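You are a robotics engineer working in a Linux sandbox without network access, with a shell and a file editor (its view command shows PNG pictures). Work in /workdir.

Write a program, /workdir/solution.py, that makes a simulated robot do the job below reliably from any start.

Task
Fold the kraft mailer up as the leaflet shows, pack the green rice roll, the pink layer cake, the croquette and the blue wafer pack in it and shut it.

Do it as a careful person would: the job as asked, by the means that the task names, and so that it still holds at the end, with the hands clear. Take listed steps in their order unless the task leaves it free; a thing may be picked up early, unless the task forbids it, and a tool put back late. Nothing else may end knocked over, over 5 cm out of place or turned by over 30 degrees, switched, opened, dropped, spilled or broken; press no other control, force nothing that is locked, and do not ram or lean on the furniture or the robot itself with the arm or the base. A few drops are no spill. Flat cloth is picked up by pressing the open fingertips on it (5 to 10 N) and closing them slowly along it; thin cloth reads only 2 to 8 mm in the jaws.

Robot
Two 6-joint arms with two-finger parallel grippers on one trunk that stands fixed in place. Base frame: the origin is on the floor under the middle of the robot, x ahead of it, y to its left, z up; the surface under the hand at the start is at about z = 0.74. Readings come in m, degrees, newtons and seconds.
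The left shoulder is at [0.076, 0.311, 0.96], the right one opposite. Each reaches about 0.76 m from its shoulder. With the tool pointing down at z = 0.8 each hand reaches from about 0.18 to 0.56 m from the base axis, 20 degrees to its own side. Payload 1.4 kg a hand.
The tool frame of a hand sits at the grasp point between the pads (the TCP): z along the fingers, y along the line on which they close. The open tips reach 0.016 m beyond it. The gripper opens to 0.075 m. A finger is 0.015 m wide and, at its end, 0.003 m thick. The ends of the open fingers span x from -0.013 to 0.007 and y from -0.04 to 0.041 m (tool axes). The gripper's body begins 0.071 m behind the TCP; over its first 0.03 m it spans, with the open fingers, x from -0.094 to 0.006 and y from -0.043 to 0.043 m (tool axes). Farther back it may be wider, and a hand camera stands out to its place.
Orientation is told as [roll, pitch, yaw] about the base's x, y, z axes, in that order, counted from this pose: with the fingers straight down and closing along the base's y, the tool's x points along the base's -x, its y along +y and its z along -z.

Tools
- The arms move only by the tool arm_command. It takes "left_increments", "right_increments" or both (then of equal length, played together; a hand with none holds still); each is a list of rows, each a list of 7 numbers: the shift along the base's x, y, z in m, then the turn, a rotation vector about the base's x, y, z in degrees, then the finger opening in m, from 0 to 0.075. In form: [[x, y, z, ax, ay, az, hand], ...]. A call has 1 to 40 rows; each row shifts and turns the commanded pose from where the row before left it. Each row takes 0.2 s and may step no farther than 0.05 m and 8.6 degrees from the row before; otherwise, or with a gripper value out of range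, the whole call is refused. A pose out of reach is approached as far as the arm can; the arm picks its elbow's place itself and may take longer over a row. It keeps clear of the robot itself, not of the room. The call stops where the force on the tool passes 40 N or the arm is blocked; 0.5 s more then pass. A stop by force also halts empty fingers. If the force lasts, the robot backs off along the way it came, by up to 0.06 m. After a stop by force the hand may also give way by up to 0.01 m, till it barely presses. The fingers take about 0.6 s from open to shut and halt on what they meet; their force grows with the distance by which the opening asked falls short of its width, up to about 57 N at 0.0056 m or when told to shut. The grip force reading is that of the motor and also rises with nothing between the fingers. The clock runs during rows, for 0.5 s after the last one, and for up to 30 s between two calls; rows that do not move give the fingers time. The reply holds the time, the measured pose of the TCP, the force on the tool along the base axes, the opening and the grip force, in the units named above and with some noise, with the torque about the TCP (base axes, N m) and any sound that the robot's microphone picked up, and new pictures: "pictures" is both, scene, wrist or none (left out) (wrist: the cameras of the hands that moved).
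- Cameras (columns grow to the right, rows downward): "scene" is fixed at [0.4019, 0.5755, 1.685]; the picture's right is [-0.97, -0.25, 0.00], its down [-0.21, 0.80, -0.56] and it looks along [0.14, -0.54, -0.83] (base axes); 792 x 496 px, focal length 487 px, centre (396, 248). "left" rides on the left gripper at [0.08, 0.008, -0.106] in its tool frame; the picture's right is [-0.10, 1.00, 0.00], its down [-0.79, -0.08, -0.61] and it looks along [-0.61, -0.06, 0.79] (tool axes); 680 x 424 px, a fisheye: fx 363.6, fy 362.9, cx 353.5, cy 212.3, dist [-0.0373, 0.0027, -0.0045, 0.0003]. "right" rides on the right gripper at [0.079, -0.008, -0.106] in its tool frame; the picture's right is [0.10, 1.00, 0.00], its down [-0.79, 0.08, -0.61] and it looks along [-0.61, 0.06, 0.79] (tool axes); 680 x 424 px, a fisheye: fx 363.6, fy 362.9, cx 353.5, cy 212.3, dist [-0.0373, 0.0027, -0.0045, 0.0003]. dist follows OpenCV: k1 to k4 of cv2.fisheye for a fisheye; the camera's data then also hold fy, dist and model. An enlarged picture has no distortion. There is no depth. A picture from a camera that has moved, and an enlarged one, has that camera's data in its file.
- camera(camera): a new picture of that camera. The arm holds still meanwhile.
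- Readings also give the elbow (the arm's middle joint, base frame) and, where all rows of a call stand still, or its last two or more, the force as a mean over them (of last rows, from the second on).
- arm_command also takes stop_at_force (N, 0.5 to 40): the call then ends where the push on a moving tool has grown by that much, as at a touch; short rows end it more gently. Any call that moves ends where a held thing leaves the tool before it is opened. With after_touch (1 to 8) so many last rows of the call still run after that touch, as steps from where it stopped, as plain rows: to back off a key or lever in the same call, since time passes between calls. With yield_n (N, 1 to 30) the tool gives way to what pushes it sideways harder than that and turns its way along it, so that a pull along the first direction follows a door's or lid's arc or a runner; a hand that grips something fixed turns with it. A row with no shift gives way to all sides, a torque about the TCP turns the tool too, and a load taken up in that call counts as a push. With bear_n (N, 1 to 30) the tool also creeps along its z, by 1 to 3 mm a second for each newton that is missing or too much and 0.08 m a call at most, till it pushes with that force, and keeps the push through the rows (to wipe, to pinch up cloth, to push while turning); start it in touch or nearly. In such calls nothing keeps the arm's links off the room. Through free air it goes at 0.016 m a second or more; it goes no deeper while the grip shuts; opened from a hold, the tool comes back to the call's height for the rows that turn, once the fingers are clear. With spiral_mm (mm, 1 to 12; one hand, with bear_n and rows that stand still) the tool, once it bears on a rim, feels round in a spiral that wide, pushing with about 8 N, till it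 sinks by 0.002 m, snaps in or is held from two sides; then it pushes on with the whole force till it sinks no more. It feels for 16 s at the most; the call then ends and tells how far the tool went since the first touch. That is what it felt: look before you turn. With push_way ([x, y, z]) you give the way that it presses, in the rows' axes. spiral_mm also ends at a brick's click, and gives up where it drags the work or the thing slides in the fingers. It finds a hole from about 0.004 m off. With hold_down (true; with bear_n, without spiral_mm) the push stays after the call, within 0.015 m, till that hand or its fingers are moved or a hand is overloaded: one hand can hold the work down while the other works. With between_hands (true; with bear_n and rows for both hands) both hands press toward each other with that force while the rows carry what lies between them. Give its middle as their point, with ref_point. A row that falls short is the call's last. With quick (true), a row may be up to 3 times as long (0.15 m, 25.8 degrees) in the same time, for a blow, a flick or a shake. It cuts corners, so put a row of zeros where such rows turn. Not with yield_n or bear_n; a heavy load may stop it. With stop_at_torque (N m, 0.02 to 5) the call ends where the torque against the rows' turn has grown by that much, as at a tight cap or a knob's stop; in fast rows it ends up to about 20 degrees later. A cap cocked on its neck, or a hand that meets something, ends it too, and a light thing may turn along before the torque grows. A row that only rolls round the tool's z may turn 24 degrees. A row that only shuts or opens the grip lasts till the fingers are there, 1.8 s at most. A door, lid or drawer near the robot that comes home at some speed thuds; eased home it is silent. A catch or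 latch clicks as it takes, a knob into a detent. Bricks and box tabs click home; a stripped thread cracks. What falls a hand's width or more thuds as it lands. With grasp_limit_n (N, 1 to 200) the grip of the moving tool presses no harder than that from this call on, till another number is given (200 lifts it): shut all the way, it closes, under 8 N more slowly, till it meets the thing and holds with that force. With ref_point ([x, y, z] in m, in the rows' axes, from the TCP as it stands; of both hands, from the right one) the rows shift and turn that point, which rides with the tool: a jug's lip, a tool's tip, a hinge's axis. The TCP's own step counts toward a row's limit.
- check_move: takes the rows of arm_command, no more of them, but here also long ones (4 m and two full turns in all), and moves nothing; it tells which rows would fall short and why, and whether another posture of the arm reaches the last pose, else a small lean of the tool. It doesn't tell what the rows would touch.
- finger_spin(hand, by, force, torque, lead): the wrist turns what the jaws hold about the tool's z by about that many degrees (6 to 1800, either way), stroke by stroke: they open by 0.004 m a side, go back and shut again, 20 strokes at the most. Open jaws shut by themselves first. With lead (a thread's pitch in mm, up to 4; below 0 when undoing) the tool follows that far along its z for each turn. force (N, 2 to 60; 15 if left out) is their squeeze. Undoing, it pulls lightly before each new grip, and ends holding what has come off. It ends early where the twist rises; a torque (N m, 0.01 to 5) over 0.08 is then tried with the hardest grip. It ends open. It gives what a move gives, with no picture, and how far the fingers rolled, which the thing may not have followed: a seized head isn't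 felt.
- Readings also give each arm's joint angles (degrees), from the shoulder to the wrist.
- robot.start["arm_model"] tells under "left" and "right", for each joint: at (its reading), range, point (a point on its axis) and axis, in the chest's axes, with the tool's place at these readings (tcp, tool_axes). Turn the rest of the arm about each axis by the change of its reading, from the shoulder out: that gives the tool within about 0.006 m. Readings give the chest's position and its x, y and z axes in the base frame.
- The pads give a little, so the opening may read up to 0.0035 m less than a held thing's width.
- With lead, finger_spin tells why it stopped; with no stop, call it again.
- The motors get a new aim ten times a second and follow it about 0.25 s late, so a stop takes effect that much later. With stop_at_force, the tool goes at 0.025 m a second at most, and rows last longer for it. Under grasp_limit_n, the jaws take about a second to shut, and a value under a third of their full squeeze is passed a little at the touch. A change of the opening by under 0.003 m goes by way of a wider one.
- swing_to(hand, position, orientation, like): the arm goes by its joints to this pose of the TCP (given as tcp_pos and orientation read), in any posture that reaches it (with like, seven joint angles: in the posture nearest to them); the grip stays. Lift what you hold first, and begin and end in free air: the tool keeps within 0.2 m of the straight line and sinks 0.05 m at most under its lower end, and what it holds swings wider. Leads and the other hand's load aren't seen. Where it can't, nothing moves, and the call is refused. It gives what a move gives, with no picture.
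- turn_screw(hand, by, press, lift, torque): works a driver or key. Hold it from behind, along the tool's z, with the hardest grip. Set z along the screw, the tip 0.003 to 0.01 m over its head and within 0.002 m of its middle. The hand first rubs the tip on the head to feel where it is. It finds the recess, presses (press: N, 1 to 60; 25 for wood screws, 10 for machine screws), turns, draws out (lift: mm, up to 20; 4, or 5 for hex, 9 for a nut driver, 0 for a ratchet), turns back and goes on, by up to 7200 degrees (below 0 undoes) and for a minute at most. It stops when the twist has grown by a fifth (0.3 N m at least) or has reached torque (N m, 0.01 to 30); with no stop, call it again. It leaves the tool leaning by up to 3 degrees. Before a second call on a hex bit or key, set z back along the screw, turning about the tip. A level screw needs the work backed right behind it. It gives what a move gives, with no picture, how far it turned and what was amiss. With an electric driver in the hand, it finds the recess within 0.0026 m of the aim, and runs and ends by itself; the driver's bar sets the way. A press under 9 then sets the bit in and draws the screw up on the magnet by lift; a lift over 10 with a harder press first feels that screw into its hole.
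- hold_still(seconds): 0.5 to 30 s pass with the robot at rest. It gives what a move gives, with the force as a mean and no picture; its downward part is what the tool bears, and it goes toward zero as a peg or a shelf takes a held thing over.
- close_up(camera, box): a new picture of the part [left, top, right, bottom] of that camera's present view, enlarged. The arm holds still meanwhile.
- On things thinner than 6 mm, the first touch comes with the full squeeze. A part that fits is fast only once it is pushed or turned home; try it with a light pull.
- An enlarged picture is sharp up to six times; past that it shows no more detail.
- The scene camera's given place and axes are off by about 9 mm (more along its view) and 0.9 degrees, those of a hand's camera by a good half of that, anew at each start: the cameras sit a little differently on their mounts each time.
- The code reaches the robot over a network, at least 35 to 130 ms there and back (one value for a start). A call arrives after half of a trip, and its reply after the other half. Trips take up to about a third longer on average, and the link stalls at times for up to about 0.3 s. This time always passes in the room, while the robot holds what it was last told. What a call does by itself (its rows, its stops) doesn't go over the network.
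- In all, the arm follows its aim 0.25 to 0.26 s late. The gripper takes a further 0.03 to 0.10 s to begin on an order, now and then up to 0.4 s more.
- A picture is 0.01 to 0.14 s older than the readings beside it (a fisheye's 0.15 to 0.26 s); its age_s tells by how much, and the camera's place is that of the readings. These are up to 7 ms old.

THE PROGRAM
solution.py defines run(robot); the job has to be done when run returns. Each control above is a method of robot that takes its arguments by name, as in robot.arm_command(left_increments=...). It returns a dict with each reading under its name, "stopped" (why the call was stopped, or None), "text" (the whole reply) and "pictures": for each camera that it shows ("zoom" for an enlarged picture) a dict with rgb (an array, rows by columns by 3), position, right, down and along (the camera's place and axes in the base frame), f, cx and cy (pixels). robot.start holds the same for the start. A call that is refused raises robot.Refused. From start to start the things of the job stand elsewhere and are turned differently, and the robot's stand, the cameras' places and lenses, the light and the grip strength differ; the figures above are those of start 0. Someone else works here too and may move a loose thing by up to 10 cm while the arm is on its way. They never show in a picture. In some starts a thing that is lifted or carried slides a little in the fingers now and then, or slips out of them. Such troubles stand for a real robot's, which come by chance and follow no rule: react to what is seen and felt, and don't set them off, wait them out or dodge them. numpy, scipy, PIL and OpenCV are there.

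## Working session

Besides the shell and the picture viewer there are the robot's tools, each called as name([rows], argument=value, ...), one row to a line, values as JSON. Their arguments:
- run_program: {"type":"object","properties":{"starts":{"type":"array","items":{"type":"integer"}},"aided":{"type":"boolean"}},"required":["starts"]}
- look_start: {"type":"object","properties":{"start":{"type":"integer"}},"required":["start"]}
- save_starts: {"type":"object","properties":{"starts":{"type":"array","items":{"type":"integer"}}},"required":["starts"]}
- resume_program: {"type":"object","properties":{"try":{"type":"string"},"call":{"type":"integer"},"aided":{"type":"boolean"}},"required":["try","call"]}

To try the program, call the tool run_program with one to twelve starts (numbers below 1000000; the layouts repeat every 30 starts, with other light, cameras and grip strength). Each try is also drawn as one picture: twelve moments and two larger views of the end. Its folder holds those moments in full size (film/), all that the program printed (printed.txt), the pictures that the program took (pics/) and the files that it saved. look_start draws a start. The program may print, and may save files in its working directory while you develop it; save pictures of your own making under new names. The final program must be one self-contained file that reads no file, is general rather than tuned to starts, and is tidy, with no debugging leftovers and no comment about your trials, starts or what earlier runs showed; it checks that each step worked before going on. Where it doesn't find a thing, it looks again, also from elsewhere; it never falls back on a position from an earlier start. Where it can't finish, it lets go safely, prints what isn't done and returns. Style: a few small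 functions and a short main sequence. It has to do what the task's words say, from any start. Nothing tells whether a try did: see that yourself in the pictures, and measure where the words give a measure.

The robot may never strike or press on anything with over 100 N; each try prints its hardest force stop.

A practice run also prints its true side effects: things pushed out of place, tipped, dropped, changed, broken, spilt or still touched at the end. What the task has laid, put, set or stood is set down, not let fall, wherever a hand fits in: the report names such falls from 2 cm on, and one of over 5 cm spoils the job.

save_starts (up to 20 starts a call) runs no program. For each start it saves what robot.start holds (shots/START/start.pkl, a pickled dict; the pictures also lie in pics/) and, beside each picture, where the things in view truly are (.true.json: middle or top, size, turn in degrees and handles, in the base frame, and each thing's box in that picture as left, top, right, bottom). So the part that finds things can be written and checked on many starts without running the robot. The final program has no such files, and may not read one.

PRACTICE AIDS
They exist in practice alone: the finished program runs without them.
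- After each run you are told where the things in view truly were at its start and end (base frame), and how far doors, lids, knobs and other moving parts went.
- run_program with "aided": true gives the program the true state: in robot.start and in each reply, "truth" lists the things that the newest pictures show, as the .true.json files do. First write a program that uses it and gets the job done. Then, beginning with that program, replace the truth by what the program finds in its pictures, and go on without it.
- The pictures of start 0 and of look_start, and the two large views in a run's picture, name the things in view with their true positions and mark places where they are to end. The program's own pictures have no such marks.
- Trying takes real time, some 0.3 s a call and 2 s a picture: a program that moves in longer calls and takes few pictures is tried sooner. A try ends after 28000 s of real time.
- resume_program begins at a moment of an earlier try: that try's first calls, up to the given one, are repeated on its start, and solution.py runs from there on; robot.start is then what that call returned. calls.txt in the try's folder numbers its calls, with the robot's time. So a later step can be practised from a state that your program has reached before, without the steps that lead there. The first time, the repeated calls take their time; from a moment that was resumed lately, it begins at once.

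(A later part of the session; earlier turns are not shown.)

```bash
cd /workdir; cat src/a_geom.py src/b_card.py src/c_belief.py
```

```text
"""Fold the kraft mailer, pack the four snacks in it and shut it.

Lengths on the mailer are in millimetres in its own frame: u along the front wall, v from the
front wall towards the lid, z up from the table. All else is in metres in the robot's base frame.
"""
import re
from contextlib import suppress

import cv2
import numpy as np
from scipy.spatial.transform import Rotation

TABLE = 0.74
HANDS = ('left', 'right')
SIDE = {'left': 1, 'right': -1}
AHEAD, LEFT, UP = np.eye(3)
DOWN = np.diag([-1.0, 1.0, -1.0])
TIP = 0.016


class Failed(Exception):
    """A step could not be brought off."""


# ---------------------------------------------------------------- geometry

def turn(vector):
    return Rotation.from_rotvec(np.asarray(vector, float)).as_matrix()


def spin(axis, degrees):
    axis = np.asarray(axis, float)
    return turn(axis / np.linalg.norm(axis) * np.radians(degrees))


def rotvec(matrix):
    return Rotation.from_matrix(matrix).as_rotvec()


def unit(v):
    v = np.asarray(v, float)
    return v / (np.linalg.norm(v, axis=-1, keepdims=True) + 1e-12)


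def wrap(degrees):
    return (degrees + 180.0) % 360.0 - 180.0


def leaning(way, degrees):
    """The direction that leans from the vertical towards a level way by so much."""
    return UP * np.cos(np.radians(degrees)) + unit(way) * np.sin(np.radians(degrees))


def tool_axes(wrist, camera):
    """The tool's axes when, seen from the fingertips, the wrist and the hand camera lie in these directions."""
    z = -unit(wrist)
    x = unit(camera - (camera @ z) * z)
    return np.array([x, np.cross(z, x), z]).T


def project(cam, points):
    d = np.asarray(points) - cam['position']
    x, y, z = d @ cam['right'], d @ cam['down'], d @ cam['along']
    if cam.get('model') == 'fisheye':
        r = np.hypot(x, y) + 1e-12
        t = np.arctan2(r, z)
        scale = t * np.polyval([*cam['dist'][::-1], 1.0], np.minimum(t * t, 2.0)) / r
    else:
        scale = 1.0 / np.maximum(z, 1e-3)
    return np.stack([cam['cx'] + cam['f'] * x * scale, cam['cy'] + cam.get('fy', cam['f']) * y * scale], -1)


def rays(cam, pixels):
    pixels = np.asarray(pixels, float)
    x = (pixels[..., 0] - cam['cx']) / cam['f']
    y = (pixels[..., 1] - cam['cy']) / cam.get('fy', cam['f'])
    z = np.ones_like(x)
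    if cam.get('model') == 'fisheye':
        t = d = np.hypot(x, y) + 1e-12
        for _ in range(8):
            t = d / np.polyval([*cam['dist'][::-1], 1.0], t * t)
        x, y, z = x / d * np.sin(t), y / d * np.sin(t), np.cos(t)
    return unit(np.stack([x, y, z], -1) @ np.array([cam['right'], cam['down'], cam['along']]))


def on_plane(cam, pixels, z):
    d = rays(cam, pixels)
    return cam['position'] + d * ((z - cam['position'][2]) / np.minimum(d[..., 2:], -1e-3))


def sample(image, pixels):
    """Bilinear values of a picture at pixel places of any shape; zero outside it."""
    xy = np.asarray(pixels, np.float32)
    flat = xy.reshape(-1, 2) - 0.5
    flat = np.concatenate([flat, np.zeros((-len(flat) % 512 or 512, 2), np.float32)]).reshape(-1, 512, 2)
    values = cv2.remap(image, flat, None, cv2.INTER_LINEAR, borderMode=cv2.BORDER_CONSTANT)
    return values.reshape((-1,) + image.shape[2:])[:xy.size // 2].reshape(xy.shape[:-1] + image.shape[2:])


class Chain:
    """The kinematics of one arm."""
    JOINTS = [0, 1, 3, 4, 5, 6]

    def __init__(self, model, chest):
        self.zero = np.radians(model['at'])[self.JOINTS]
        self.limits = np.radians(model['range'])[self.JOINTS]
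        self.limits[2, 0] = np.radians(15)
        self.points = np.array(model['point'])[self.JOINTS] + chest
        self.axes = unit(np.array(model['axis'])[self.JOINTS])
        self.tcp = np.array(model['tcp']) + chest
        self.tool = Rotation.from_matrix(np.array(model['tool_axes']).T).as_matrix()

    def forward(self, q):
        """TCP, tool axes, and a point on and the direction of each joint's axis."""
        R, t, points, axes = np.eye(3), np.zeros(3), [], []
        for point, axis, r in zip(self.points, self.axes, turn(self.axes * (q - self.zero)[:, None])):
            points.append(R @ point + t)
            axes.append(R @ axis)
            t, R = R @ (point - r @ point) + t, R @ r
        return R @ self.tcp + t, R @ self.tool, np.array(points), np.array(axes)

    def jacobian(self, q, point):
        _, _, points, axes = self.forward(q)
        return np.vstack([np.cross(axes, point - points).T, axes.T])

    def inverse(self, p, R, q):
        """Joint angles for a pose, searched from q, and by how far they miss it."""
        for _ in range(50):
            p0, R0, points, axes = self.forward(q)
            error = np.r_[p - p0, 0.2 * rotvec(R @ R0.T)]
            if np.linalg.norm(error) < 2e-5:
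                break
            J = np.vstack([np.cross(axes, p0 - points).T, 0.2 * axes.T])
            step = np.linalg.solve(J.T @ J + 1e-4 * np.eye(6), J.T @ error)
            q = np.clip(q + step * min(1.0, 0.4 / (np.abs(step).max() + 1e-12)), *self.limits.T)
        return q, np.linalg.norm(error)


# ---------------------------------------------------------------- the mailer

def mirrored(half):
    return half + [(-u, v) for u, v in half[::-1] if u]


def die_cut():
    """Each panel's parent, a point on its crease, the way it points from there, and its outline."""
    panels = {
        'base': (None, (0, 0), (0, 1), mirrored([(91.7, -58), (91.7, 58)])),
        'front': ('base', (0, -58), (0, -1),
                  mirrored([(0, -108.5), (5, -109.5), (9.2, -113.6), (11, -118.9), (89.4, -118.9), (89.4, -58)])),
        'back': ('base', (0, 58), (0, 1), mirrored([(89.4, 58), (89.4, 120)])),
        'lid': ('back', (0, 120), (0, 1), mirrored([(83.3, 120), (83.3, 233.8)])),
        'tuck': ('lid', (0, 233.8), (0, 1),
                 mirrored([(79.5, 233.8), (79.5, 267), (78, 276.5), (72.6, 284.6), (65.9, 289.1), (58.2, 290.7)])),
    }
    ear = [(89.4, 59.7), (139, 59.7), (142.8, 64), (142.8, 101.7), (118, 115.8), (89.4, 117.8)]
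    for s, side in ((-1, 'L'), (1, 'R')):
        for name, parent, outline in (
                ('front ear', 'front', [(u, -v) for u, v in ear]),
                ('back ear', 'back', ear),
                ('outer', 'base', [(91.7, -58), (153.7, -58), (153.7, 58), (91.7, 58)]),
                ('top', 'outer ' + side, [(153.7, -55.5), (158.6, -55.3), (158.6, 55.3), (153.7, 55.5)]),
                ('inner', 'top ' + side, [(158.6, -55.3), (218.2, -52.3), (218.2, -41), (220.2, -40), (220.2, -21),
                                          (218.2, -20), (218.2, 20), (220.2, 21), (220.2, 40), (218.2, 41),
                                          (218.2, 52.3), (158.6, 55.3)]),
                ('wing', 'lid', [(83.3, 122.2), (92, 123.3), (100.4, 127), (110.2, 134), (121, 145.4),
                                 (129.2, 156.4), (137.3, 169.5), (137.3, 209.5), (83.3, 229.5)])):
            panels[f'{name} {side}'] = (parent, (s * outline[0][0], 0), (s, 0), [(s * u, v) for u, v in outline])
    return panels


PANELS = die_cut()
NAMES = list(PANELS)
CREASES = NAMES[1:]
HALF_CARD = 0.0008
HUB = (0, 56)


def rim_samples(step=6.0):
    """Points along every panel's rim in the flat blank, their outward directions, and their panels."""
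    points, normals, owners = [], [], []
    for k, (_, _, _, outline) in enumerate(PANELS.values()):
        corners = np.array(outline, float)
        sense = np.sign(cv2.contourArea(corners.astype(np.float32), True))
        for a, b in zip(corners, np.roll(corners, -1, 0)):
            n = int(np.linalg.norm(b - a) / step + 0.4)
            for i in range(n):
                points.append([*(a + (b - a) * (i + 0.5) / n), 0.0])
                normals.append(sense * unit([b[1] - a[1], a[0] - b[0], 0.0]))
                owners.append(k)
    return np.array(points) / 1000, np.array(normals), np.array(owners)


def panel_map():
    """The number of the panel at each half millimetre of the flat blank, or -1."""
    image = np.full((1200, 1200), -1, np.int16)
    for k, (_, _, _, outline) in enumerate(PANELS.values()):
        cv2.fillPoly(image, [np.round((np.array(outline) + 300) * 2).astype(np.int32)], k)
    return image


def lineage():
    """Which creases carry which panels."""
    table = np.zeros((len(NAMES), len(CREASES)), bool)
    for k, name in enumerate(NAMES):
        while name != 'base':
            table[k, CREASES.index(name)] = True
            name = PANELS[name][0]
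    return table


RIM, RIM_OUT, RIM_PANEL = rim_samples()
PANEL_MAP = panel_map()
CARRIES = lineage()


class Card:
    """The mailer at a given place (x, y, yaw) with given crease angles, in radians."""

    def __init__(self, state):
        self.origin = np.array([state[0], state[1], TABLE])
        self.yaw = np.degrees(state[2])
        self.axes = turn(UP * state[2])
        self.angle = dict(zip(CREASES, np.degrees(state[3:])))
        R, t, self.pivots, self.hinges = [self.axes], [self.origin + UP * HALF_CARD], [], []
        for name, angle in zip(CREASES, state[3:]):
            parent, point, way, _ = PANELS[name]
            k = NAMES.index(parent)
            point, axis = np.array([*point, 0.0]) / 1000, np.array([way[1], -way[0], 0.0])
            r = turn(axis * angle)
            self.pivots.append(R[k] @ point + t[k])
            self.hinges.append(R[k] @ axis)
            R.append(R[k] @ r)
            t.append(self.pivots[-1] - R[-1] @ point)
        self.R, self.t = np.array(R), np.array(t)

    def at(self, u, v, z):
        return self.origin + self.axes @ np.array([u, v, z]) / 1000

    def way(self, u, v):
        return self.axes @ unit([u, v, 0])

    def local(self, point):
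        return 1000 * (point - self.origin) @ self.axes

    def near(self, x, y, yaw):
        return np.linalg.norm(self.origin[:2] - [x, y]) < 0.03 and abs(wrap(self.yaw - yaw)) < 10

    def on(self, panel, u, v, lift=0.0):
        """Where a point of the flat blank now is; lift is towards the panel's inner face."""
        k = NAMES.index(panel)
        return self.R[k] @ np.array([u, v, lift]) / 1000 + self.t[k]

    def rim(self):
        R = self.R[RIM_PANEL]
        return (np.einsum('nij,nj->ni', R, RIM) + self.t[RIM_PANEL], np.einsum('nij,nj->ni', R, RIM_OUT), R[:, :, 2])

    def hit(self, eye, directions):
        """The first panel that each ray meets (-1 for none), and how far off."""
        eyes = np.einsum('kji,kj->ki', self.R, eye - self.t)
        d = np.einsum('kji,nj->kni', self.R, directions)
        reach = -eyes[:, None, 2] / np.where(np.abs(d[..., 2]) < 1e-9, 1e-9, d[..., 2])
        cell = np.clip((eyes[:, None, :2] + reach[..., None] * d[..., :2]) * 2000 + 600.5, 0, 1199).astype(int)
        inside = (PANEL_MAP[cell[..., 1], cell[..., 0]] == np.arange(len(NAMES))[:, None]) & (reach > 0)
        reach = np.where(inside, reach, np.inf)
        return np.where(inside.any(0), reach.argmin(0), -1), reach.min(0)

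    def motion(self, points, panels):
        """How points of the given panels move with the place and with each crease."""
        J = np.zeros((len(points), 3 + len(CREASES), 3))
        J[:, 0, 0] = J[:, 1, 1] = 1.0
        J[:, 2] = np.cross(UP, points - self.origin)
        J[:, 3:] = np.cross(self.hinges, points[:, None] - np.array(self.pivots)) * CARRIES[panels][..., None]
        return J


# ---------------------------------------------------------------- seeing

def white_balance(picture):
    """Gains for red, green and blue that give the light blue table a set colour in this camera's pictures."""
    rgb = cv2.blur(picture['rgb'].astype(np.float32), (5, 5))
    x, y, _ = on_plane(picture, np.indices(rgb.shape[:2])[::-1].transpose(1, 2, 0) + 0.5, TABLE).transpose(2, 0, 1)
    colours = rgb[(np.abs(x - 0.5) < 0.2) & (np.abs(y) < 0.6)]
    colours = colours[colours.mean(1) > 0.6 * np.percentile(colours.mean(1), 75)]
    ranked = colours[np.argsort(colours[:, 2] / colours[:, 0])]
    return np.array([133, 151, 166]) / np.median(ranked[int(0.75 * len(ranked)):int(0.92 * len(ranked))], 0)


def warmth(rgb):
    """How much redder than blue each pixel is, and how bright."""
    image = cv2.GaussianBlur(rgb.astype(np.float32), (0, 0), 0.8)
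    return (image[..., 0] - image[..., 2]) / (image[..., 0] + image[..., 2] + 40), image.mean(2)


def finger_apex(picture, guess, zoom=4, half=48):
    """The pixel at the very end of the dark finger near the guessed pixel, or None."""
    x0, y0 = int(guess[0] - half), int(guess[1] - half)
    grey = picture['rgb'][y0:y0 + 2 * half + 20, x0:x0 + 2 * half].astype(np.float32).max(2)
    grey = cv2.resize(cv2.GaussianBlur(grey, (0, 0), 0.6), None, fx=zoom, fy=zoom, interpolation=cv2.INTER_CUBIC)
    level = 0.6 * np.percentile(grey, 3) + 0.4 * np.percentile(grey, 70)
    for _ in range(2):
        dark = cv2.morphologyEx((grey < level).astype(np.uint8), cv2.MORPH_OPEN, np.ones((2 * zoom, 2 * zoom)))
        n, labels, stats, _ = cv2.connectedComponentsWithStats(dark)
        blobs = [k for k in range(1, n) if 6 * zoom < stats[k, 1] < len(grey) - 12 * zoom
                 and stats[k, 1] + stats[k, 3] == len(grey)]
        if not blobs:
            return None
        ys, xs = np.nonzero(labels == max(blobs, key=lambda k: stats[k, 4]))
        top = ys.min()
        x = xs[ys < top + 3 * zoom].mean()
        beyond = grey[top - 6 * zoom:top - 3 * zoom, max(0, int(x) - 4 * zoom):int(x) + 4 * zoom]
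        level = 0.5 * (grey[top + 6 * zoom, int(x)] + np.median(beyond))
    return np.array([x0 + (x + 0.5) / zoom, y0 + top / zoom])


class Belief:
    """One Kalman filter for the errors of both arms and all cameras, and for the mailer's place and creases.

    Each joint has a fixed error, one that drifts as it turns, and play that trails its last motion.
    A posture is an array of two rows: the joints' readings, and the side (-1 to 1) their play is on.
    """
    FIXED = {'left': slice(0, 6), 'right': slice(24, 30)}
    DRIFT = {'left': slice(6, 12), 'right': slice(30, 36)}
    PLAY = {'left': slice(12, 18), 'right': slice(36, 42)}
    MOUNT = {'left': slice(18, 24), 'right': slice(42, 48), 'scene': slice(48, 54)}
    CARD = slice(54, 57 + len(CREASES))
    DRIFT_SD = np.radians([0.5, 0.4, 0.4, 0.5, 0.5, 0.5])
    STRIDE = np.r_[0.03, 0.03, np.radians([12] + [30] * len(CREASES))]

    def __init__(self, chains):
        self.chains = chains
        self.x = np.zeros(self.CARD.stop)
        sd = np.full(len(self.x), 1e-3)
        for hand in HANDS:
            sd[self.FIXED[hand]] = np.radians([1.0, 1.5, 1.5, 2.0, 2.0, 2.0])
            sd[self.DRIFT[hand]] = self.DRIFT_SD
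            self.x[self.PLAY[hand]], sd[self.PLAY[hand]] = np.radians(0.2), np.radians(0.15)
            sd[self.MOUNT[hand]] = [0.005] * 3 + [0.009] * 3
        sd[self.MOUNT['scene']] = [0.01] * 3 + [0.014] * 3
        self.P = np.diag(sd ** 2)
        self.seen_from = {}
        self.table_edge = 0.1

    def card(self, x=None):
        return Card((self.x if x is None else x)[self.CARD])

    def index(self, crease):
        return self.CARD.start + 3 + CREASES.index(crease)

    def loosen(self, mm, degrees):
        """The mailer may have been shifted and turned by about so much, and its creases may have eased a little."""
        k = np.arange(self.CARD.start, self.CARD.stop)
        self.P[k, k] += np.r_[mm / 1000, mm / 1000, np.radians([degrees] + [0.7] * len(CREASES))] ** 2

    def expect(self, crease, degrees, give):
        k = self.index(crease)
        self.x[k], self.P[k], self.P[:, k] = np.radians(degrees), 0.0, 0.0
        self.P[k, k] = np.radians(give) ** 2

    def doubt(self, crease, degrees):
        self.P[self.index(crease), self.index(crease)] += np.radians(degrees) ** 2

    def kept(self, hand, q):
        """How much of each joint's changing error still holds at q."""
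        moved = np.abs(q - self.seen_from.get(hand, q))
        return np.exp(-0.5 * (moved / 0.9) ** 2 - moved / 6.0)

    def advance(self, hand, q):
        keep, k = 0.995 * self.kept(hand, q), self.DRIFT[hand]
        self.x[k] *= keep
        self.P[k] *= keep[:, None]
        self.P[:, k] *= keep
        self.P[k, k] += np.diag(self.DRIFT_SD ** 2 * (1 - keep ** 2))
        self.seen_from[hand] = q

    def joint_error(self, hand, posture, x=None):
        x = self.x if x is None else x
        return x[self.FIXED[hand]] + self.kept(hand, posture[0]) * x[self.DRIFT[hand]] - posture[1] * x[self.PLAY[hand]]

    def correction(self, hand, posture, x=None):
        """The rigid motion that takes the hand from where it is read to where it truly is."""
        p0, R0, _, _ = self.chains[hand].forward(posture[0])
        p1, R1, _, _ = self.chains[hand].forward(posture[0] + self.joint_error(hand, posture, x))
        R = R1 @ R0.T
        return R, p1 - R @ p0

    def camera(self, picture, x=None):
        """The picture with its camera's true pose, and how that pose changes with the state."""
        x = self.x if x is None else x
        name, posture = picture['camera'], picture.get('posture')
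        axes = np.array([picture['right'], picture['down'], picture['along']]).T
        mount = x[self.MOUNT[name]]
        position, axes = picture['position'] + axes @ mount[:3], axes @ turn(mount[3:])
        J = np.zeros((6, len(x)))
        if name in HANDS:
            R, t = self.correction(name, posture, x)
            position, axes = R @ position + t, R @ axes
            J[:, self.FIXED[name]] = J[:, self.DRIFT[name]] = self.chains[name].jacobian(posture[0], position)
            J[:, self.PLAY[name]] = -J[:, self.FIXED[name]] * posture[1]
        J[:, self.MOUNT[name]] = np.kron(np.eye(2), axes)
        return dict(picture, position=position, right=axes[:, 0], down=axes[:, 1], along=axes[:, 2]), J

    def calibrate_mount(self, picture, tcp, tool, opening):
        """Find the hand camera's place on the gripper from both fingertips in its picture."""
        k = self.MOUNT[picture['camera']]
        tips = tcp + np.array([[0.0055, s * (opening / 2 + 0.0016), 0.0155] for s in (-1, 1)]) @ tool.T
        axes = np.array([picture['right'], picture['down'], picture['along']]).T

        def pixels(mount):
            right, down, along = (axes @ turn(mount[3:])).T
            return project(dict(picture, position=picture['position'] + axes @ mount[:3],
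                                right=right, down=down, along=along), tips).ravel()

        found = [finger_apex(picture, guess) for guess in pixels(self.x[k]).reshape(2, 2)]
        if found[0] is None or found[1] is None:
            return False
        x, J = self.x, np.zeros((4, len(self.x)))
        for _ in range(3):
            J[:, k] = np.array([pixels(x[k] + d) - pixels(x[k]) for d in 1e-5 * np.eye(6)]).T / 1e-5
            surprise = np.ravel(found) - pixels(x[k]) + J @ (x - self.x)
            S = J @ self.P @ J.T + 0.4 ** 2 * np.eye(4)
            gain = self.P @ J.T @ np.linalg.inv(S)
            x = self.x + gain @ surprise
        if surprise @ np.linalg.solve(S, surprise) > 25:
            return False
        self.x, self.P = x, self.P - gain @ J @ self.P
        return True

    def outline(self, picture, x):
        """The mailer's outline in a picture: pixels, outward normals, and their rates of change with the state."""
        cam, Jcam = self.camera(picture, x)
        card = self.card(x)
        points, out, faces = card.rim()
        sight = unit(points - cam['position'])
        away = unit(np.cross(sight, np.cross(out, faces)))
        away *= np.sign(np.sum(away * out, 1))[:, None]
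        points = points + HALF_CARD * faces * np.sign(np.sum(away * faces, 1))[:, None]
        pixels = project(cam, points)
        height, width = picture['rgb'].shape[:2]
        keep = (np.abs(pixels - [width / 2, height / 2]) < [width / 2 - 3, height / 2 - 3]).all(1)
        keep &= sight @ cam['along'] > 0.3
        for gap in (0.001, 0.003):
            keep &= card.hit(cam['position'], unit(points + gap * away - cam['position']))[0] < 0
        points, pixels, away, panels = points[keep], pixels[keep], away[keep], RIM_PANEL[keep]
        rate = np.stack([project(cam, points + d) - pixels for d in 1e-5 * np.eye(3)], -1) / 1e-5
        along = unit(np.einsum('nij,nj->ni', rate, np.cross(out, faces)[keep]))
        normal = along[:, ::-1] * [1, -1]
        normal *= np.sign(np.einsum('ni,nij,nj->n', normal, rate, away))[:, None]
        G = np.einsum('ni,nij->nj', normal, rate)
        J = -np.hstack([G, np.cross(points - cam['position'], G)]) @ Jcam
        J[:, self.CARD] = np.einsum('nkj,nj->nk', card.motion(points, panels), G)
        return pixels, normal, J, panels

    def update(self, pictures, unsure=()):
        """Fit the state to pictures, searching widely for the mailer's place and for the creases that are unsure."""
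        views = [(picture, *warmth(picture['rgb'])) for picture in pictures]
        for picture in pictures:
            if picture['camera'] in HANDS:
                self.advance(picture['camera'], picture['posture'][0])
        x, P = self.x.copy(), self.P.copy()
        for view in views:
            self.fit_edges(*view)
        jump = self.better_overlap(views, [0, 1, 2] + [3 + CREASES.index(crease) for crease in unsure])
        if jump.any():
            x[self.CARD] = self.x[self.CARD] + jump
            P[self.CARD, self.CARD] += np.diag(((jump != 0) * self.STRIDE / 4) ** 2)
            self.x, self.P = x, P
            self.loosen(4, 2)
            for view in views:
                self.fit_edges(*view)

    def votes(self, picture, warm, light):
        """The picture's camera, and at every fourth pixel how much speaks for card there rather than for table."""
        cam, warm, light = self.camera(picture)[0], warm[2::4, 2::4], light[2::4, 2::4]
        x, y, _ = on_plane(cam, np.indices(warm.shape)[::-1].transpose(1, 2, 0) * 4 + 2.5, TABLE).transpose(2, 0, 1)
        kraft = (warm > 0.09) & (light > 45) & (np.abs(x - self.table_edge - 0.23) < 0.22) & (np.abs(y) < 0.5)
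        return cam, (kraft * 1.0 - ((warm < -0.05) & (light > 70))) / max(kraft.sum(), 600)

    def better_overlap(self, views, free):
        """The change in these entries of the mailer's state that makes it cover the kraft in the pictures best."""
        ballots = [self.votes(*view) for view in views]

        def score(jump):
            rim, total = Card(self.x[self.CARD] + jump).rim()[0], 0.0
            for cam, votes in ballots:
                pixels = np.clip(np.round(project(cam, rim) / 4 - 0.6), -500, 500).astype(np.int32)
                mask = np.zeros(votes.shape, np.uint8)
                for k in range(len(NAMES)):
                    cv2.fillPoly(mask, [pixels[RIM_PANEL == k]], 1)
                total += votes[mask > 0].sum() / len(ballots)
            return total - 0.02 * jump[:3].any() - 0.008 * np.count_nonzero(jump[3:]) - 0.003 * np.abs(jump / self.STRIDE).sum()

        steps = [size * row for row in np.diag(self.STRIDE)[free] for size in (-3, -2, -1, -0.5, -0.25, 0.25, 0.5, 1, 2, 3)]
        jump = np.zeros_like(self.STRIDE)
        best = score(jump)
        first = best  #D
        for _ in range(12):
            scores = [score(jump + step) for step in steps]
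            if max(scores) <= best:
                break
            jump, best = jump + steps[np.argmax(scores)], max(scores)
        self.overlap = first, best, jump  #D
        return jump

    def fit_edges(self, picture, warm, light):
        """Fit the state to the edges between card and table near the expected outline."""
        x, spread = self.x, self.P
        information = np.linalg.inv(self.P)
        for tolerance in (6.0, 4.0, 2.5, 1.5, 1.0, 0.8):
            pixels, normal, J, panels = self.outline(picture, x)
            if len(pixels) < 10:
                return
            reach = np.minimum(2.5 * np.sqrt(np.einsum('ni,ij,nj->n', J, spread, J)) + 2 * tolerance, 70)
            steps = np.arange(-int(reach.max()) - 5, int(reach.max()) + 5.5, 0.5)
            line = pixels[:, None] + steps[None, :, None] * normal[:, None]
            w, lit = sample(warm, line), sample(light, line) > 45
            edge = (w[:, 6:-10] - w[:, 10:-6]) * (lit[:, :-16] & lit[:, 16:] & (w[:, :-16] > 0.09) & (w[:, 16:] < 0.02))
            steps = steps[8:-8]
            edge *= np.abs(steps) <= reach[:, None]
            peak = (edge[:, 1:-1] >= edge[:, :-2]) & (edge[:, 1:-1] > edge[:, 2:]) & (edge[:, 1:-1] > 0.04)
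            nearest = np.where(peak, np.abs(steps[1:-1]), np.inf).argmin(1) + 1
            ok = peak.any(1)
            if ok.sum() < 10:
                return
            offset, Jk = steps[nearest][ok], J[ok]
            step = np.zeros_like(x)
            for scale in np.geomspace(max(np.median(np.abs(offset)), tolerance), tolerance, 6):
                weight = 1 / (1 + ((offset - Jk @ step) / scale) ** 2) ** 2 / (1.5 * scale) ** 2
                spread = np.linalg.inv(information + (Jk.T * weight) @ Jk)
                step = spread @ (Jk.T @ (weight * offset) - information @ (x - self.x))
            x = x + step
        self.x, self.P = x, (spread + spread.T) / 2
        self.trace[picture['camera']] = (pixels, pixels[ok] + offset[:, None] * normal[ok], np.abs(offset - Jk @ step) < 2)  #D
```

```bash
cd /workdir; cat src/d_rig.py src/e_find.py src/f_flat.py
```

```text
# ---------------------------------------------------------------- moving

class Hand:
    """One arm's readings and the pose that it was last told."""
    LAG = np.radians([0.18, 0.45, 0.42, 0.35, 0.22, 0.22])
    STIFFNESS = np.array([80.0, 80.0, 80.0, 40.0, 12.0, 15.0])
    push = np.zeros(3)

    def __init__(self, name, belief, reply):
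        self.name, self.belief, self.chain = name, belief, belief.chains[name]
        self.sense = np.zeros(6)
        self.read(reply)
        self.told_opening = float(np.clip(self.opening, 0, 0.075))
        self.settle()

    def read(self, reply):
        self.q = np.radians(reply[self.name + '_joint angles'])[Chain.JOINTS]
        self.tcp = np.array(reply[self.name + '_tcp_pos'])
        self.tool = Rotation.from_euler('xyz', reply[self.name + '_orientation'], degrees=True).as_matrix() @ DOWN
        self.force = np.array(reply[self.name + '_wrist_force'])  #D
        self.opening, self.squeeze = reply[self.name + '_gripper_width'], reply[self.name + '_grip_force']

    def settle(self):
        """Take it that the arm has been told to stay where it is."""
        self.told, self.push = (self.tcp, self.tool), np.zeros(3)
        self.aim = self.pose()
        self.aim_q = self.q + self.belief.joint_error(self.name, self.posture())

    def take_back(self, rows, metres, degrees):
        """The first of these last rows fell short by so much and the others were not played. Returns the way lost."""
        goal, (p, R) = self.told[0], self.told
        for row in np.array(rows)[:0:-1]:
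            p, R = p - row[:3], turn(-np.radians(row[3:6])) @ R
        self.settle()
        self.told = p - metres * unit(rows[0][:3]), turn(-np.radians(degrees) * unit(rows[0][3:6])) @ R
        return np.linalg.norm(goal - self.told[0])

    def posture(self):
        return np.array([self.q, self.sense])

    def pose(self):
        """Where the point between the fingertips truly is, and the tool's axes."""
        R, t = self.belief.correction(self.name, self.posture())
        return R @ (self.tcp + TIP * self.tool[:, 2]) + t, R @ self.tool

    def reaches(self, tip, R, stretch=0.495):
        """Whether the arm takes this pose with some play left in its joints and the wrist no farther out than so."""
        q, miss = self.chain.inverse(tip - TIP * R[:, 2], R, self.chain.zero)
        points = self.chain.forward(q)[2]
        spare = np.minimum(q - self.chain.limits[:, 0], self.chain.limits[:, 1] - q).min()
        return miss < 1e-3 and spare > 0.07 and np.linalg.norm(points[3] - points[1]) < stretch

    def within_reach(self, tip, R, stretch=0.475):
        """These axes, leaned towards the shoulder as far as the arm needs to reach tip with a bent elbow."""
        across = np.cross(UP, self.chain.points[1] - tip)
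        leaned = (spin(across, lean) @ R for lean in range(0, 66, 3))
        return next((axes for axes in leaned if self.reaches(tip, axes, stretch)), R)

    def steer(self, tip, R, push):
        """The TCP pose to ask for so that the fingertips truly come to tip and push there with a force."""
        q, miss = self.chain.inverse(tip - TIP * R[:, 2], R, self.aim_q)
        if miss > 0.08:
            raise Failed(f'the {self.name} hand cannot reach where it is needed')
        self.sense = np.clip(self.sense + (q - self.aim_q) / np.radians(0.25), -1, 1)
        self.aim, self.aim_q, self.push = (tip, R), q, push
        self.miss = miss  #D
        lean = push @ self.chain.jacobian(q, tip)[:3] / self.STIFFNESS
        q = q - self.belief.joint_error(self.name, np.array([q, self.sense])) + self.sense * self.LAG + lean
        return self.chain.forward(np.clip(q, *self.chain.limits.T))[:2]

    def row(self, tip, R, opening, push):
        """The row of arm_command that takes the hand there from where it was last told to be."""
        p, R = self.steer(tip, R, push)
        shift, angle = p - self.told[0], np.degrees(rotvec(R @ self.told[1].T))
        cut = min(1.0, 0.049 / (np.linalg.norm(shift) + 1e-9), 8.5 / (np.linalg.norm(angle) + 1e-9))
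        self.told = (self.told[0] + cut * shift, turn(np.radians(cut * angle)) @ self.told[1])
        self.told_opening = float(np.clip(opening, 0, 0.075))
        return [*map(float, cut * shift), *map(float, cut * angle), self.told_opening]


class Rig:
    """The robot, moved by where its fingertips are truly to go."""
    clicks = 0

    def __init__(self, robot):
        self.robot = robot
        start = robot.start
        self.belief = Belief({h: Chain(start['arm_model'][h], np.array(start['chest position'])) for h in HANDS})
        self.hands = {h: Hand(h, self.belief, start) for h in HANDS}
        self.gains = {camera: white_balance(picture) for camera, picture in start['pictures'].items()}
        self.holds, self.packed, self.trays_drawn = {}, set(), set()
        self.room = (-0.3, 0.3)
        self.lid_hand, self.front_hand = HANDS

    def station(self, half, reach):
        """The x, y and bearing of the place nearest the robot's middle that has so much free table to each side."""
        right, left = self.room
        half = min(half, (left - right) / 2)
        y = np.clip(0.0, right + half, left - half)
        return reach - y * y, y, 95 * y

    def wait(self, seconds):
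        self.take(self.robot.hold_still(seconds=seconds))

    def take(self, reply):
        for hand in self.hands.values():
            hand.read(reply)
        self.reply = reply  #D
        self.clicks += sum(line.count('click') for line in reply['text'].split('\n') if line.startswith('heard'))
        return reply

    def picture(self, camera):
        picture = dict(self.robot.camera(camera=camera)['pictures'][camera], camera=camera)
        picture['rgb'] = np.clip(picture['rgb'] * self.gains[camera] + 0.5, 0, 255).astype(np.uint8)
        if camera in HANDS:
            picture['posture'] = self.hands[camera].posture()
        return picture

    def plan(self, goals, speed, turning):
        """The rows, played together, that lead each named hand straight to its (tip, axes, opening, push)."""
        legs, count = {}, 1
        for name, goal in goals.items():
            hand = self.hands[name]
            tip, R, opening, push = (*goal, np.zeros(3))[:4]
            tip, R = hand.aim[0] if tip is None else tip, hand.aim[1] if R is None else R
            swing = rotvec(R @ hand.aim[1].T)
            shift = tip - TIP * R[:, 2] - hand.aim[0] + TIP * hand.aim[1][:, 2]
            count = max(count, np.linalg.norm(shift) / speed, np.degrees(np.linalg.norm(swing)) / turning,
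                        np.linalg.norm(push - hand.push) / 5.0)
            legs[name] = (*hand.aim, hand.told_opening, hand.push, tip, swing,
                          hand.told_opening if opening is None else opening, push)
        return [{name: self.hands[name].row(tip0 + s * (tip - tip0), turn(s * swing) @ R0,
                                            opening0 + s * (opening - opening0), push0 + s * (push - push0))
                 for name, (tip0, R0, opening0, push0, tip, swing, opening, push) in legs.items()}
                for s in np.linspace(0, 1, 1 + int(np.ceil(count - 1e-6)))[1:]]

    def move(self, paths, speed=0.03, turning=7.5, rest=0, **options):
        """Lead each named hand through its list of (tip, axes, opening, push); None keeps what it had.

        The lists are played together. speed and turning are the most for one row.
        """
        rows, legs, before = [], [], {name: dict(vars(self.hands[name])) for name in paths}
        try:
            for k in range(max(len(path) for path in paths.values())):
                rows += self.plan({name: path[min(k, len(path) - 1)] for name, path in paths.items()}, speed, turning)
                legs += [k] * (len(rows) - len(legs))
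        except Failed:
            for name in paths:
                vars(self.hands[name]).update(before[name])
            raise
        rows += [{name: [0.0] * 6 + row[6:] for name, row in rows[-1].items()}] * rest
        for first in range(0, len(rows), 40):
            chunk = {name + '_increments': [row[name] for row in rows[first:first + 40]] for name in paths}
            reply = self.take(self.robot.arm_command(**chunk, pictures='none', **options))
            short = re.findall(r'(left|right) hand out of reach.*?row (\d+).*?short by ([\d.]+) m and ([\d.]+)', reply['text'])
            if not reply['stopped'] and not short:
                continue
            last = first + int(re.search(r'row (\d+)|$', reply['stopped'] or 'row ' + short[0][1]).group(1) or 1) - 1
            leg = legs[min(last, len(legs) - 1)]
            for name in paths:
                self.hands[name].told_opening = rows[last][name][6]
            if reply['stopped']:
                for hand in self.hands.values():
                    hand.settle()
                if 'left the tool' not in reply['stopped']:
                    raise Failed('a hand was stopped on its way')
            else:
                leg, lost = leg + 1, {name: (float(m), float(degrees)) for name, _, m, degrees in short}
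                off = max(self.hands[name].take_back([row[name] for row in rows[last:]], *lost.get(name, (0, 0)))
                          for name in paths)
                if leg > legs[-1]:
                    if off > 0.035:
                        raise Failed('a hand could not get to where it is needed')
                    return
            return self.move({name: path[min(leg, len(path) - 1):] for name, path in paths.items()},
                             speed, turning, rest, **options)

    def travel(self, goals):
        """Go straight through free air to a (tip, axes, opening) each, turning the way that the joints allow."""
        paths = {}
        for name, (tip, R, opening) in goals.items():
            hand = self.hands[name]
            q = hand.chain.inverse(tip - TIP * R[:, 2], R, hand.chain.zero)[0]
            count = 1 + int(np.abs(q - hand.aim_q).max() / np.radians(60))
            paths[name] = [(hand.aim[0] + s * (tip - hand.aim[0]), hand.chain.forward(hand.aim_q + s * (q - hand.aim_q))[1],
                            opening) for s in np.arange(1, count) / count] + [(tip, R, opening)]
        self.move(paths, speed=0.045)

    def look(self, *cameras, mm=2.0, unsure=()):
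        """Bring the belief up to date with new pictures, and return the mailer as it now is."""
        self.belief.loosen(mm, mm / 2)
        self.belief.update([self.picture(camera) for camera in cameras], unsure)
        return self.belief.card()

    def park(self, *names):
        """Raise hands beside the mailer, with their cameras on it."""
        y = self.belief.card().origin[1]
        self.travel({name: (np.array([0.36, y + SIDE[name] * 0.25, 0.95]), tool_axes(UP, SIDE[name] * LEFT), 0.075)
                     for name in names})

    def press_on(self, name, point, axes, force):
        """Set a hand's shut fingertips down on a point and keep them pressing there."""
        self.travel({name: (point + UP * 0.1, axes, 0.0)})
        self.move({name: [(point + UP * 0.012, None, None)]}, speed=0.045)
        self.move({name: [(point - UP * 0.006, None, None)]}, speed=0.004)
        self.move({name: [(point, None, None, -force * UP)]})

    def lift_off(self, name, height=0.1):
        tip = self.hands[name].pose()[0]
        self.move({name: [(tip, None, None), (tip + UP * height, None, None)]}, speed=0.04)

    def riding(self, name, panel):
        """A function that gives, for any state of the mailer, the hand's pose if it keeps its place on a panel."""
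        card, k, (tip, axes) = self.belief.card(), NAMES.index(panel), self.hands[name].aim
        tip, axes = (tip - card.t[k]) @ card.R[k], card.R[k].T @ axes
        return lambda card: (card.R[k] @ tip + card.t[k], card.R[k] @ axes, 0.0)


# ---------------------------------------------------------------- finding things

CELL = 0.004
GRID = np.stack(np.meshgrid(np.arange(0.1, 0.85, CELL), np.arange(-0.72, 0.66, CELL), TABLE, indexing='ij'), -1)[:, :, 0]


def from_above(cam, image, z=TABLE):
    """A picture laid out on the grid of the table, zero where it does not reach."""
    points = GRID + UP * (z - TABLE)
    return sample(image, project(cam, points)) * (unit(points - cam['position']) @ cam['along'] > 0.4)


def blank_rings():
    """A band just inside and one just outside the flat blank's outline, centred on the base panel."""
    size = int(0.32 / CELL)
    mask = np.zeros((2 * size + 1, 2 * size + 1), np.uint8)
    for _, _, _, outline in PANELS.values():
        cv2.fillPoly(mask, [np.round(np.array(outline)[:, ::-1] / 1000 / CELL + size).astype(np.int32)], 1)
    disc = cv2.getStructuringElement(cv2.MORPH_ELLIPSE, (11, 11))
    return (mask - cv2.erode(mask, disc)).astype(np.float32), (cv2.dilate(mask, disc) - mask).astype(np.float32)


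def find_blank(belief, pictures):
    """The place at which the flat blank best fits all pictures."""
    maps = []
    for picture in pictures:
        cam, (warm, light) = belief.camera(picture)[0], warmth(picture['rgb'])
        maps.append([from_above(cam, (test & (light > 50)).astype(np.float32)) for test in (warm > 0.09, warm < -0.05)])
    rings, best = blank_rings(), (0.0, None)
    size = len(rings[0])
    for yaw in range(-180, 180, 4):
        warp = cv2.getRotationMatrix2D((size // 2, size // 2), yaw, 1.0)
        inner, outer = (cv2.warpAffine(ring, warp, (size, size)) / ring.sum() for ring in rings)
        total = 0.0
        for kraft, blue in maps:
            fit = (cv2.filter2D(kraft, -1, inner - 0.5 * outer, borderType=cv2.BORDER_CONSTANT)
                   + cv2.filter2D(blue, -1, outer - inner, borderType=cv2.BORDER_CONSTANT)) / 2
            total = total + cv2.dilate(fit, np.ones((7, 7))) + 0.2 * fit
        if total.max() > best[0]:
            best = (total.max(), [*GRID[np.unravel_index(total.argmax(), total.shape)][:2], np.radians(yaw)])
    return best[1]


def free_table(belief, pictures):
    """The x of the table's near edge, and the y at which the room round the blank ends to the right and left."""
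    card = belief.card()
    flat = np.clip(((GRID - card.origin) @ card.axes)[..., :2] * 2000 + 600, 0, 1199).astype(int)
    blank = (PANEL_MAP[flat[..., 1], flat[..., 0]] >= 0).astype(np.uint8)
    near = cv2.dilate(blank, np.ones((7, 7))) > 0
    table, taken = np.zeros(blank.shape, bool), np.zeros(blank.shape, np.uint8)
    for picture in pictures:
        warm, light = (from_above(belief.camera(picture)[0], image) for image in warmth(picture['rgb']))
        table |= (light > 95) & (warm < -0.06)
        taken |= (light > 95) & (warm > -0.04) & ~near
    x, y = GRID[..., 0], GRID[..., 1]
    rows = cv2.erode((table & (np.abs(y) < 0.45)).astype(np.uint8), np.ones((7, 7))).sum(1) > 10
    edge = x[rows.argmax(), 0] - 3 * CELL
    taken = cv2.morphologyEx(taken & ~table, cv2.MORPH_OPEN, np.ones((5, 5))) > 0
    taken &= (x > edge + 0.03) & (x < min(edge + 0.4, 0.62))
    middle = card.at(*HUB, 0)[1]
    return edge, y[taken & (y < middle)].max(initial=-0.4), y[taken & (y > middle)].min(initial=0.4)


# ---------------------------------------------------------------- the flat blank

def survey(rig, middle, calibrate=False):
    """Look at the flat blank from above with both hands and the scene camera."""
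    rig.move({name: [(np.array([0.38, 0.5 * middle + side * 0.27, 0.97]), tool_axes(UP, side * LEFT), 0.075)]
              for name, side in SIDE.items()}, speed=0.045, rest=1)
    pictures = [rig.picture(camera) for camera in (*HANDS, 'scene')]
    belief = rig.belief
    for picture, hand in zip(pictures, rig.hands.values()):
        if calibrate:
            belief.calibrate_mount(picture, hand.tcp, hand.tool, hand.opening)
    belief.x[belief.CARD][:3] = find_blank(belief, pictures)
    belief.loosen(12, 3)
    belief.update(pictures)
    return pictures


def drag(rig, shift, angle, force=10.0):
    """Press on the blank with both hands, and slide and turn it under them."""
    hub = rig.belief.card().at(*HUB, 1.6)
    shift, angle = shift / 0.72, angle / 0.72 + np.clip(angle, -6, 6)
    above, landing, slide = {}, {}, {}
    for name, side in SIDE.items():
        way = np.array([hub + s * shift + spin(UP, (s - 0.5) * angle) @ LEFT * side * 0.085
                        for s in np.linspace(0, 1, 5)])
        way = np.vstack([way, way[-1] + 0.016 * unit(way[-1] - way[-2])])
        axes = [rig.hands[name].within_reach(p, tool_axes(leaning(side * LEFT, 10), -AHEAD)) for p in way]
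        above[name] = [(way[0] + UP * z, axes[0], 0.0) for z in (0.05, 0.012)]
        landing[name] = [(way[0] - UP * 0.006, None, None)]
        slide[name] = [(way[0], None, None, -force * UP)] + [
            (p, R, None, force * (0.42 * ahead - UP)) for p, R, ahead in zip(way, axes, unit(np.gradient(way, axis=0)))]
    rig.move(above, speed=0.045)
    rig.move(landing, speed=0.004)
    rig.move(slide, speed=0.015)
    rig.move({name: [(hand.pose()[0], None, None), (hand.pose()[0] + UP * 0.05, None, None)]
              for name, hand in rig.hands.items()})


def lay_out(rig):
    """Bring the blank between the trays, with its front wall towards one hand and its lid towards the other."""
    edge, *rig.room = free_table(rig.belief, survey(rig, 0.0, calibrate=True))
    rig.belief.table_edge = edge
    x, middle, _ = rig.station(0.245, 0.38)
    side = 1 if middle + 0.03 * rig.belief.card().axes[0, 0] > 0 else -1
    rig.lid_hand, rig.front_hand = HANDS[::side]
    yaw = 90 * side - 90
    log('table', round(edge, 3), np.round(rig.room, 3).tolist(), round(middle, 3), side)  #D
    for _ in range(12):
        card = rig.belief.card()
        angle = wrap(yaw - card.yaw)
        y = rig.station(0.28, 0.38)[1] if abs(angle) > 50 else middle - 0.03 * side
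        shift = np.array([max(x, edge + 0.1), y, TABLE]) - card.at(*HUB, 0)
        log('off', 1000 * shift, round(angle, 1))  #D
        if abs(angle) < 8 and np.linalg.norm(shift) < 0.02:
            return
        most = 50 if np.linalg.norm(shift) < 0.06 else 15
        drag(rig, shift * min(1.0, 0.09 / np.linalg.norm(shift)), np.clip(angle, -most, most))
        survey(rig, middle)
    raise Failed('the blank could not be slid into place')
```

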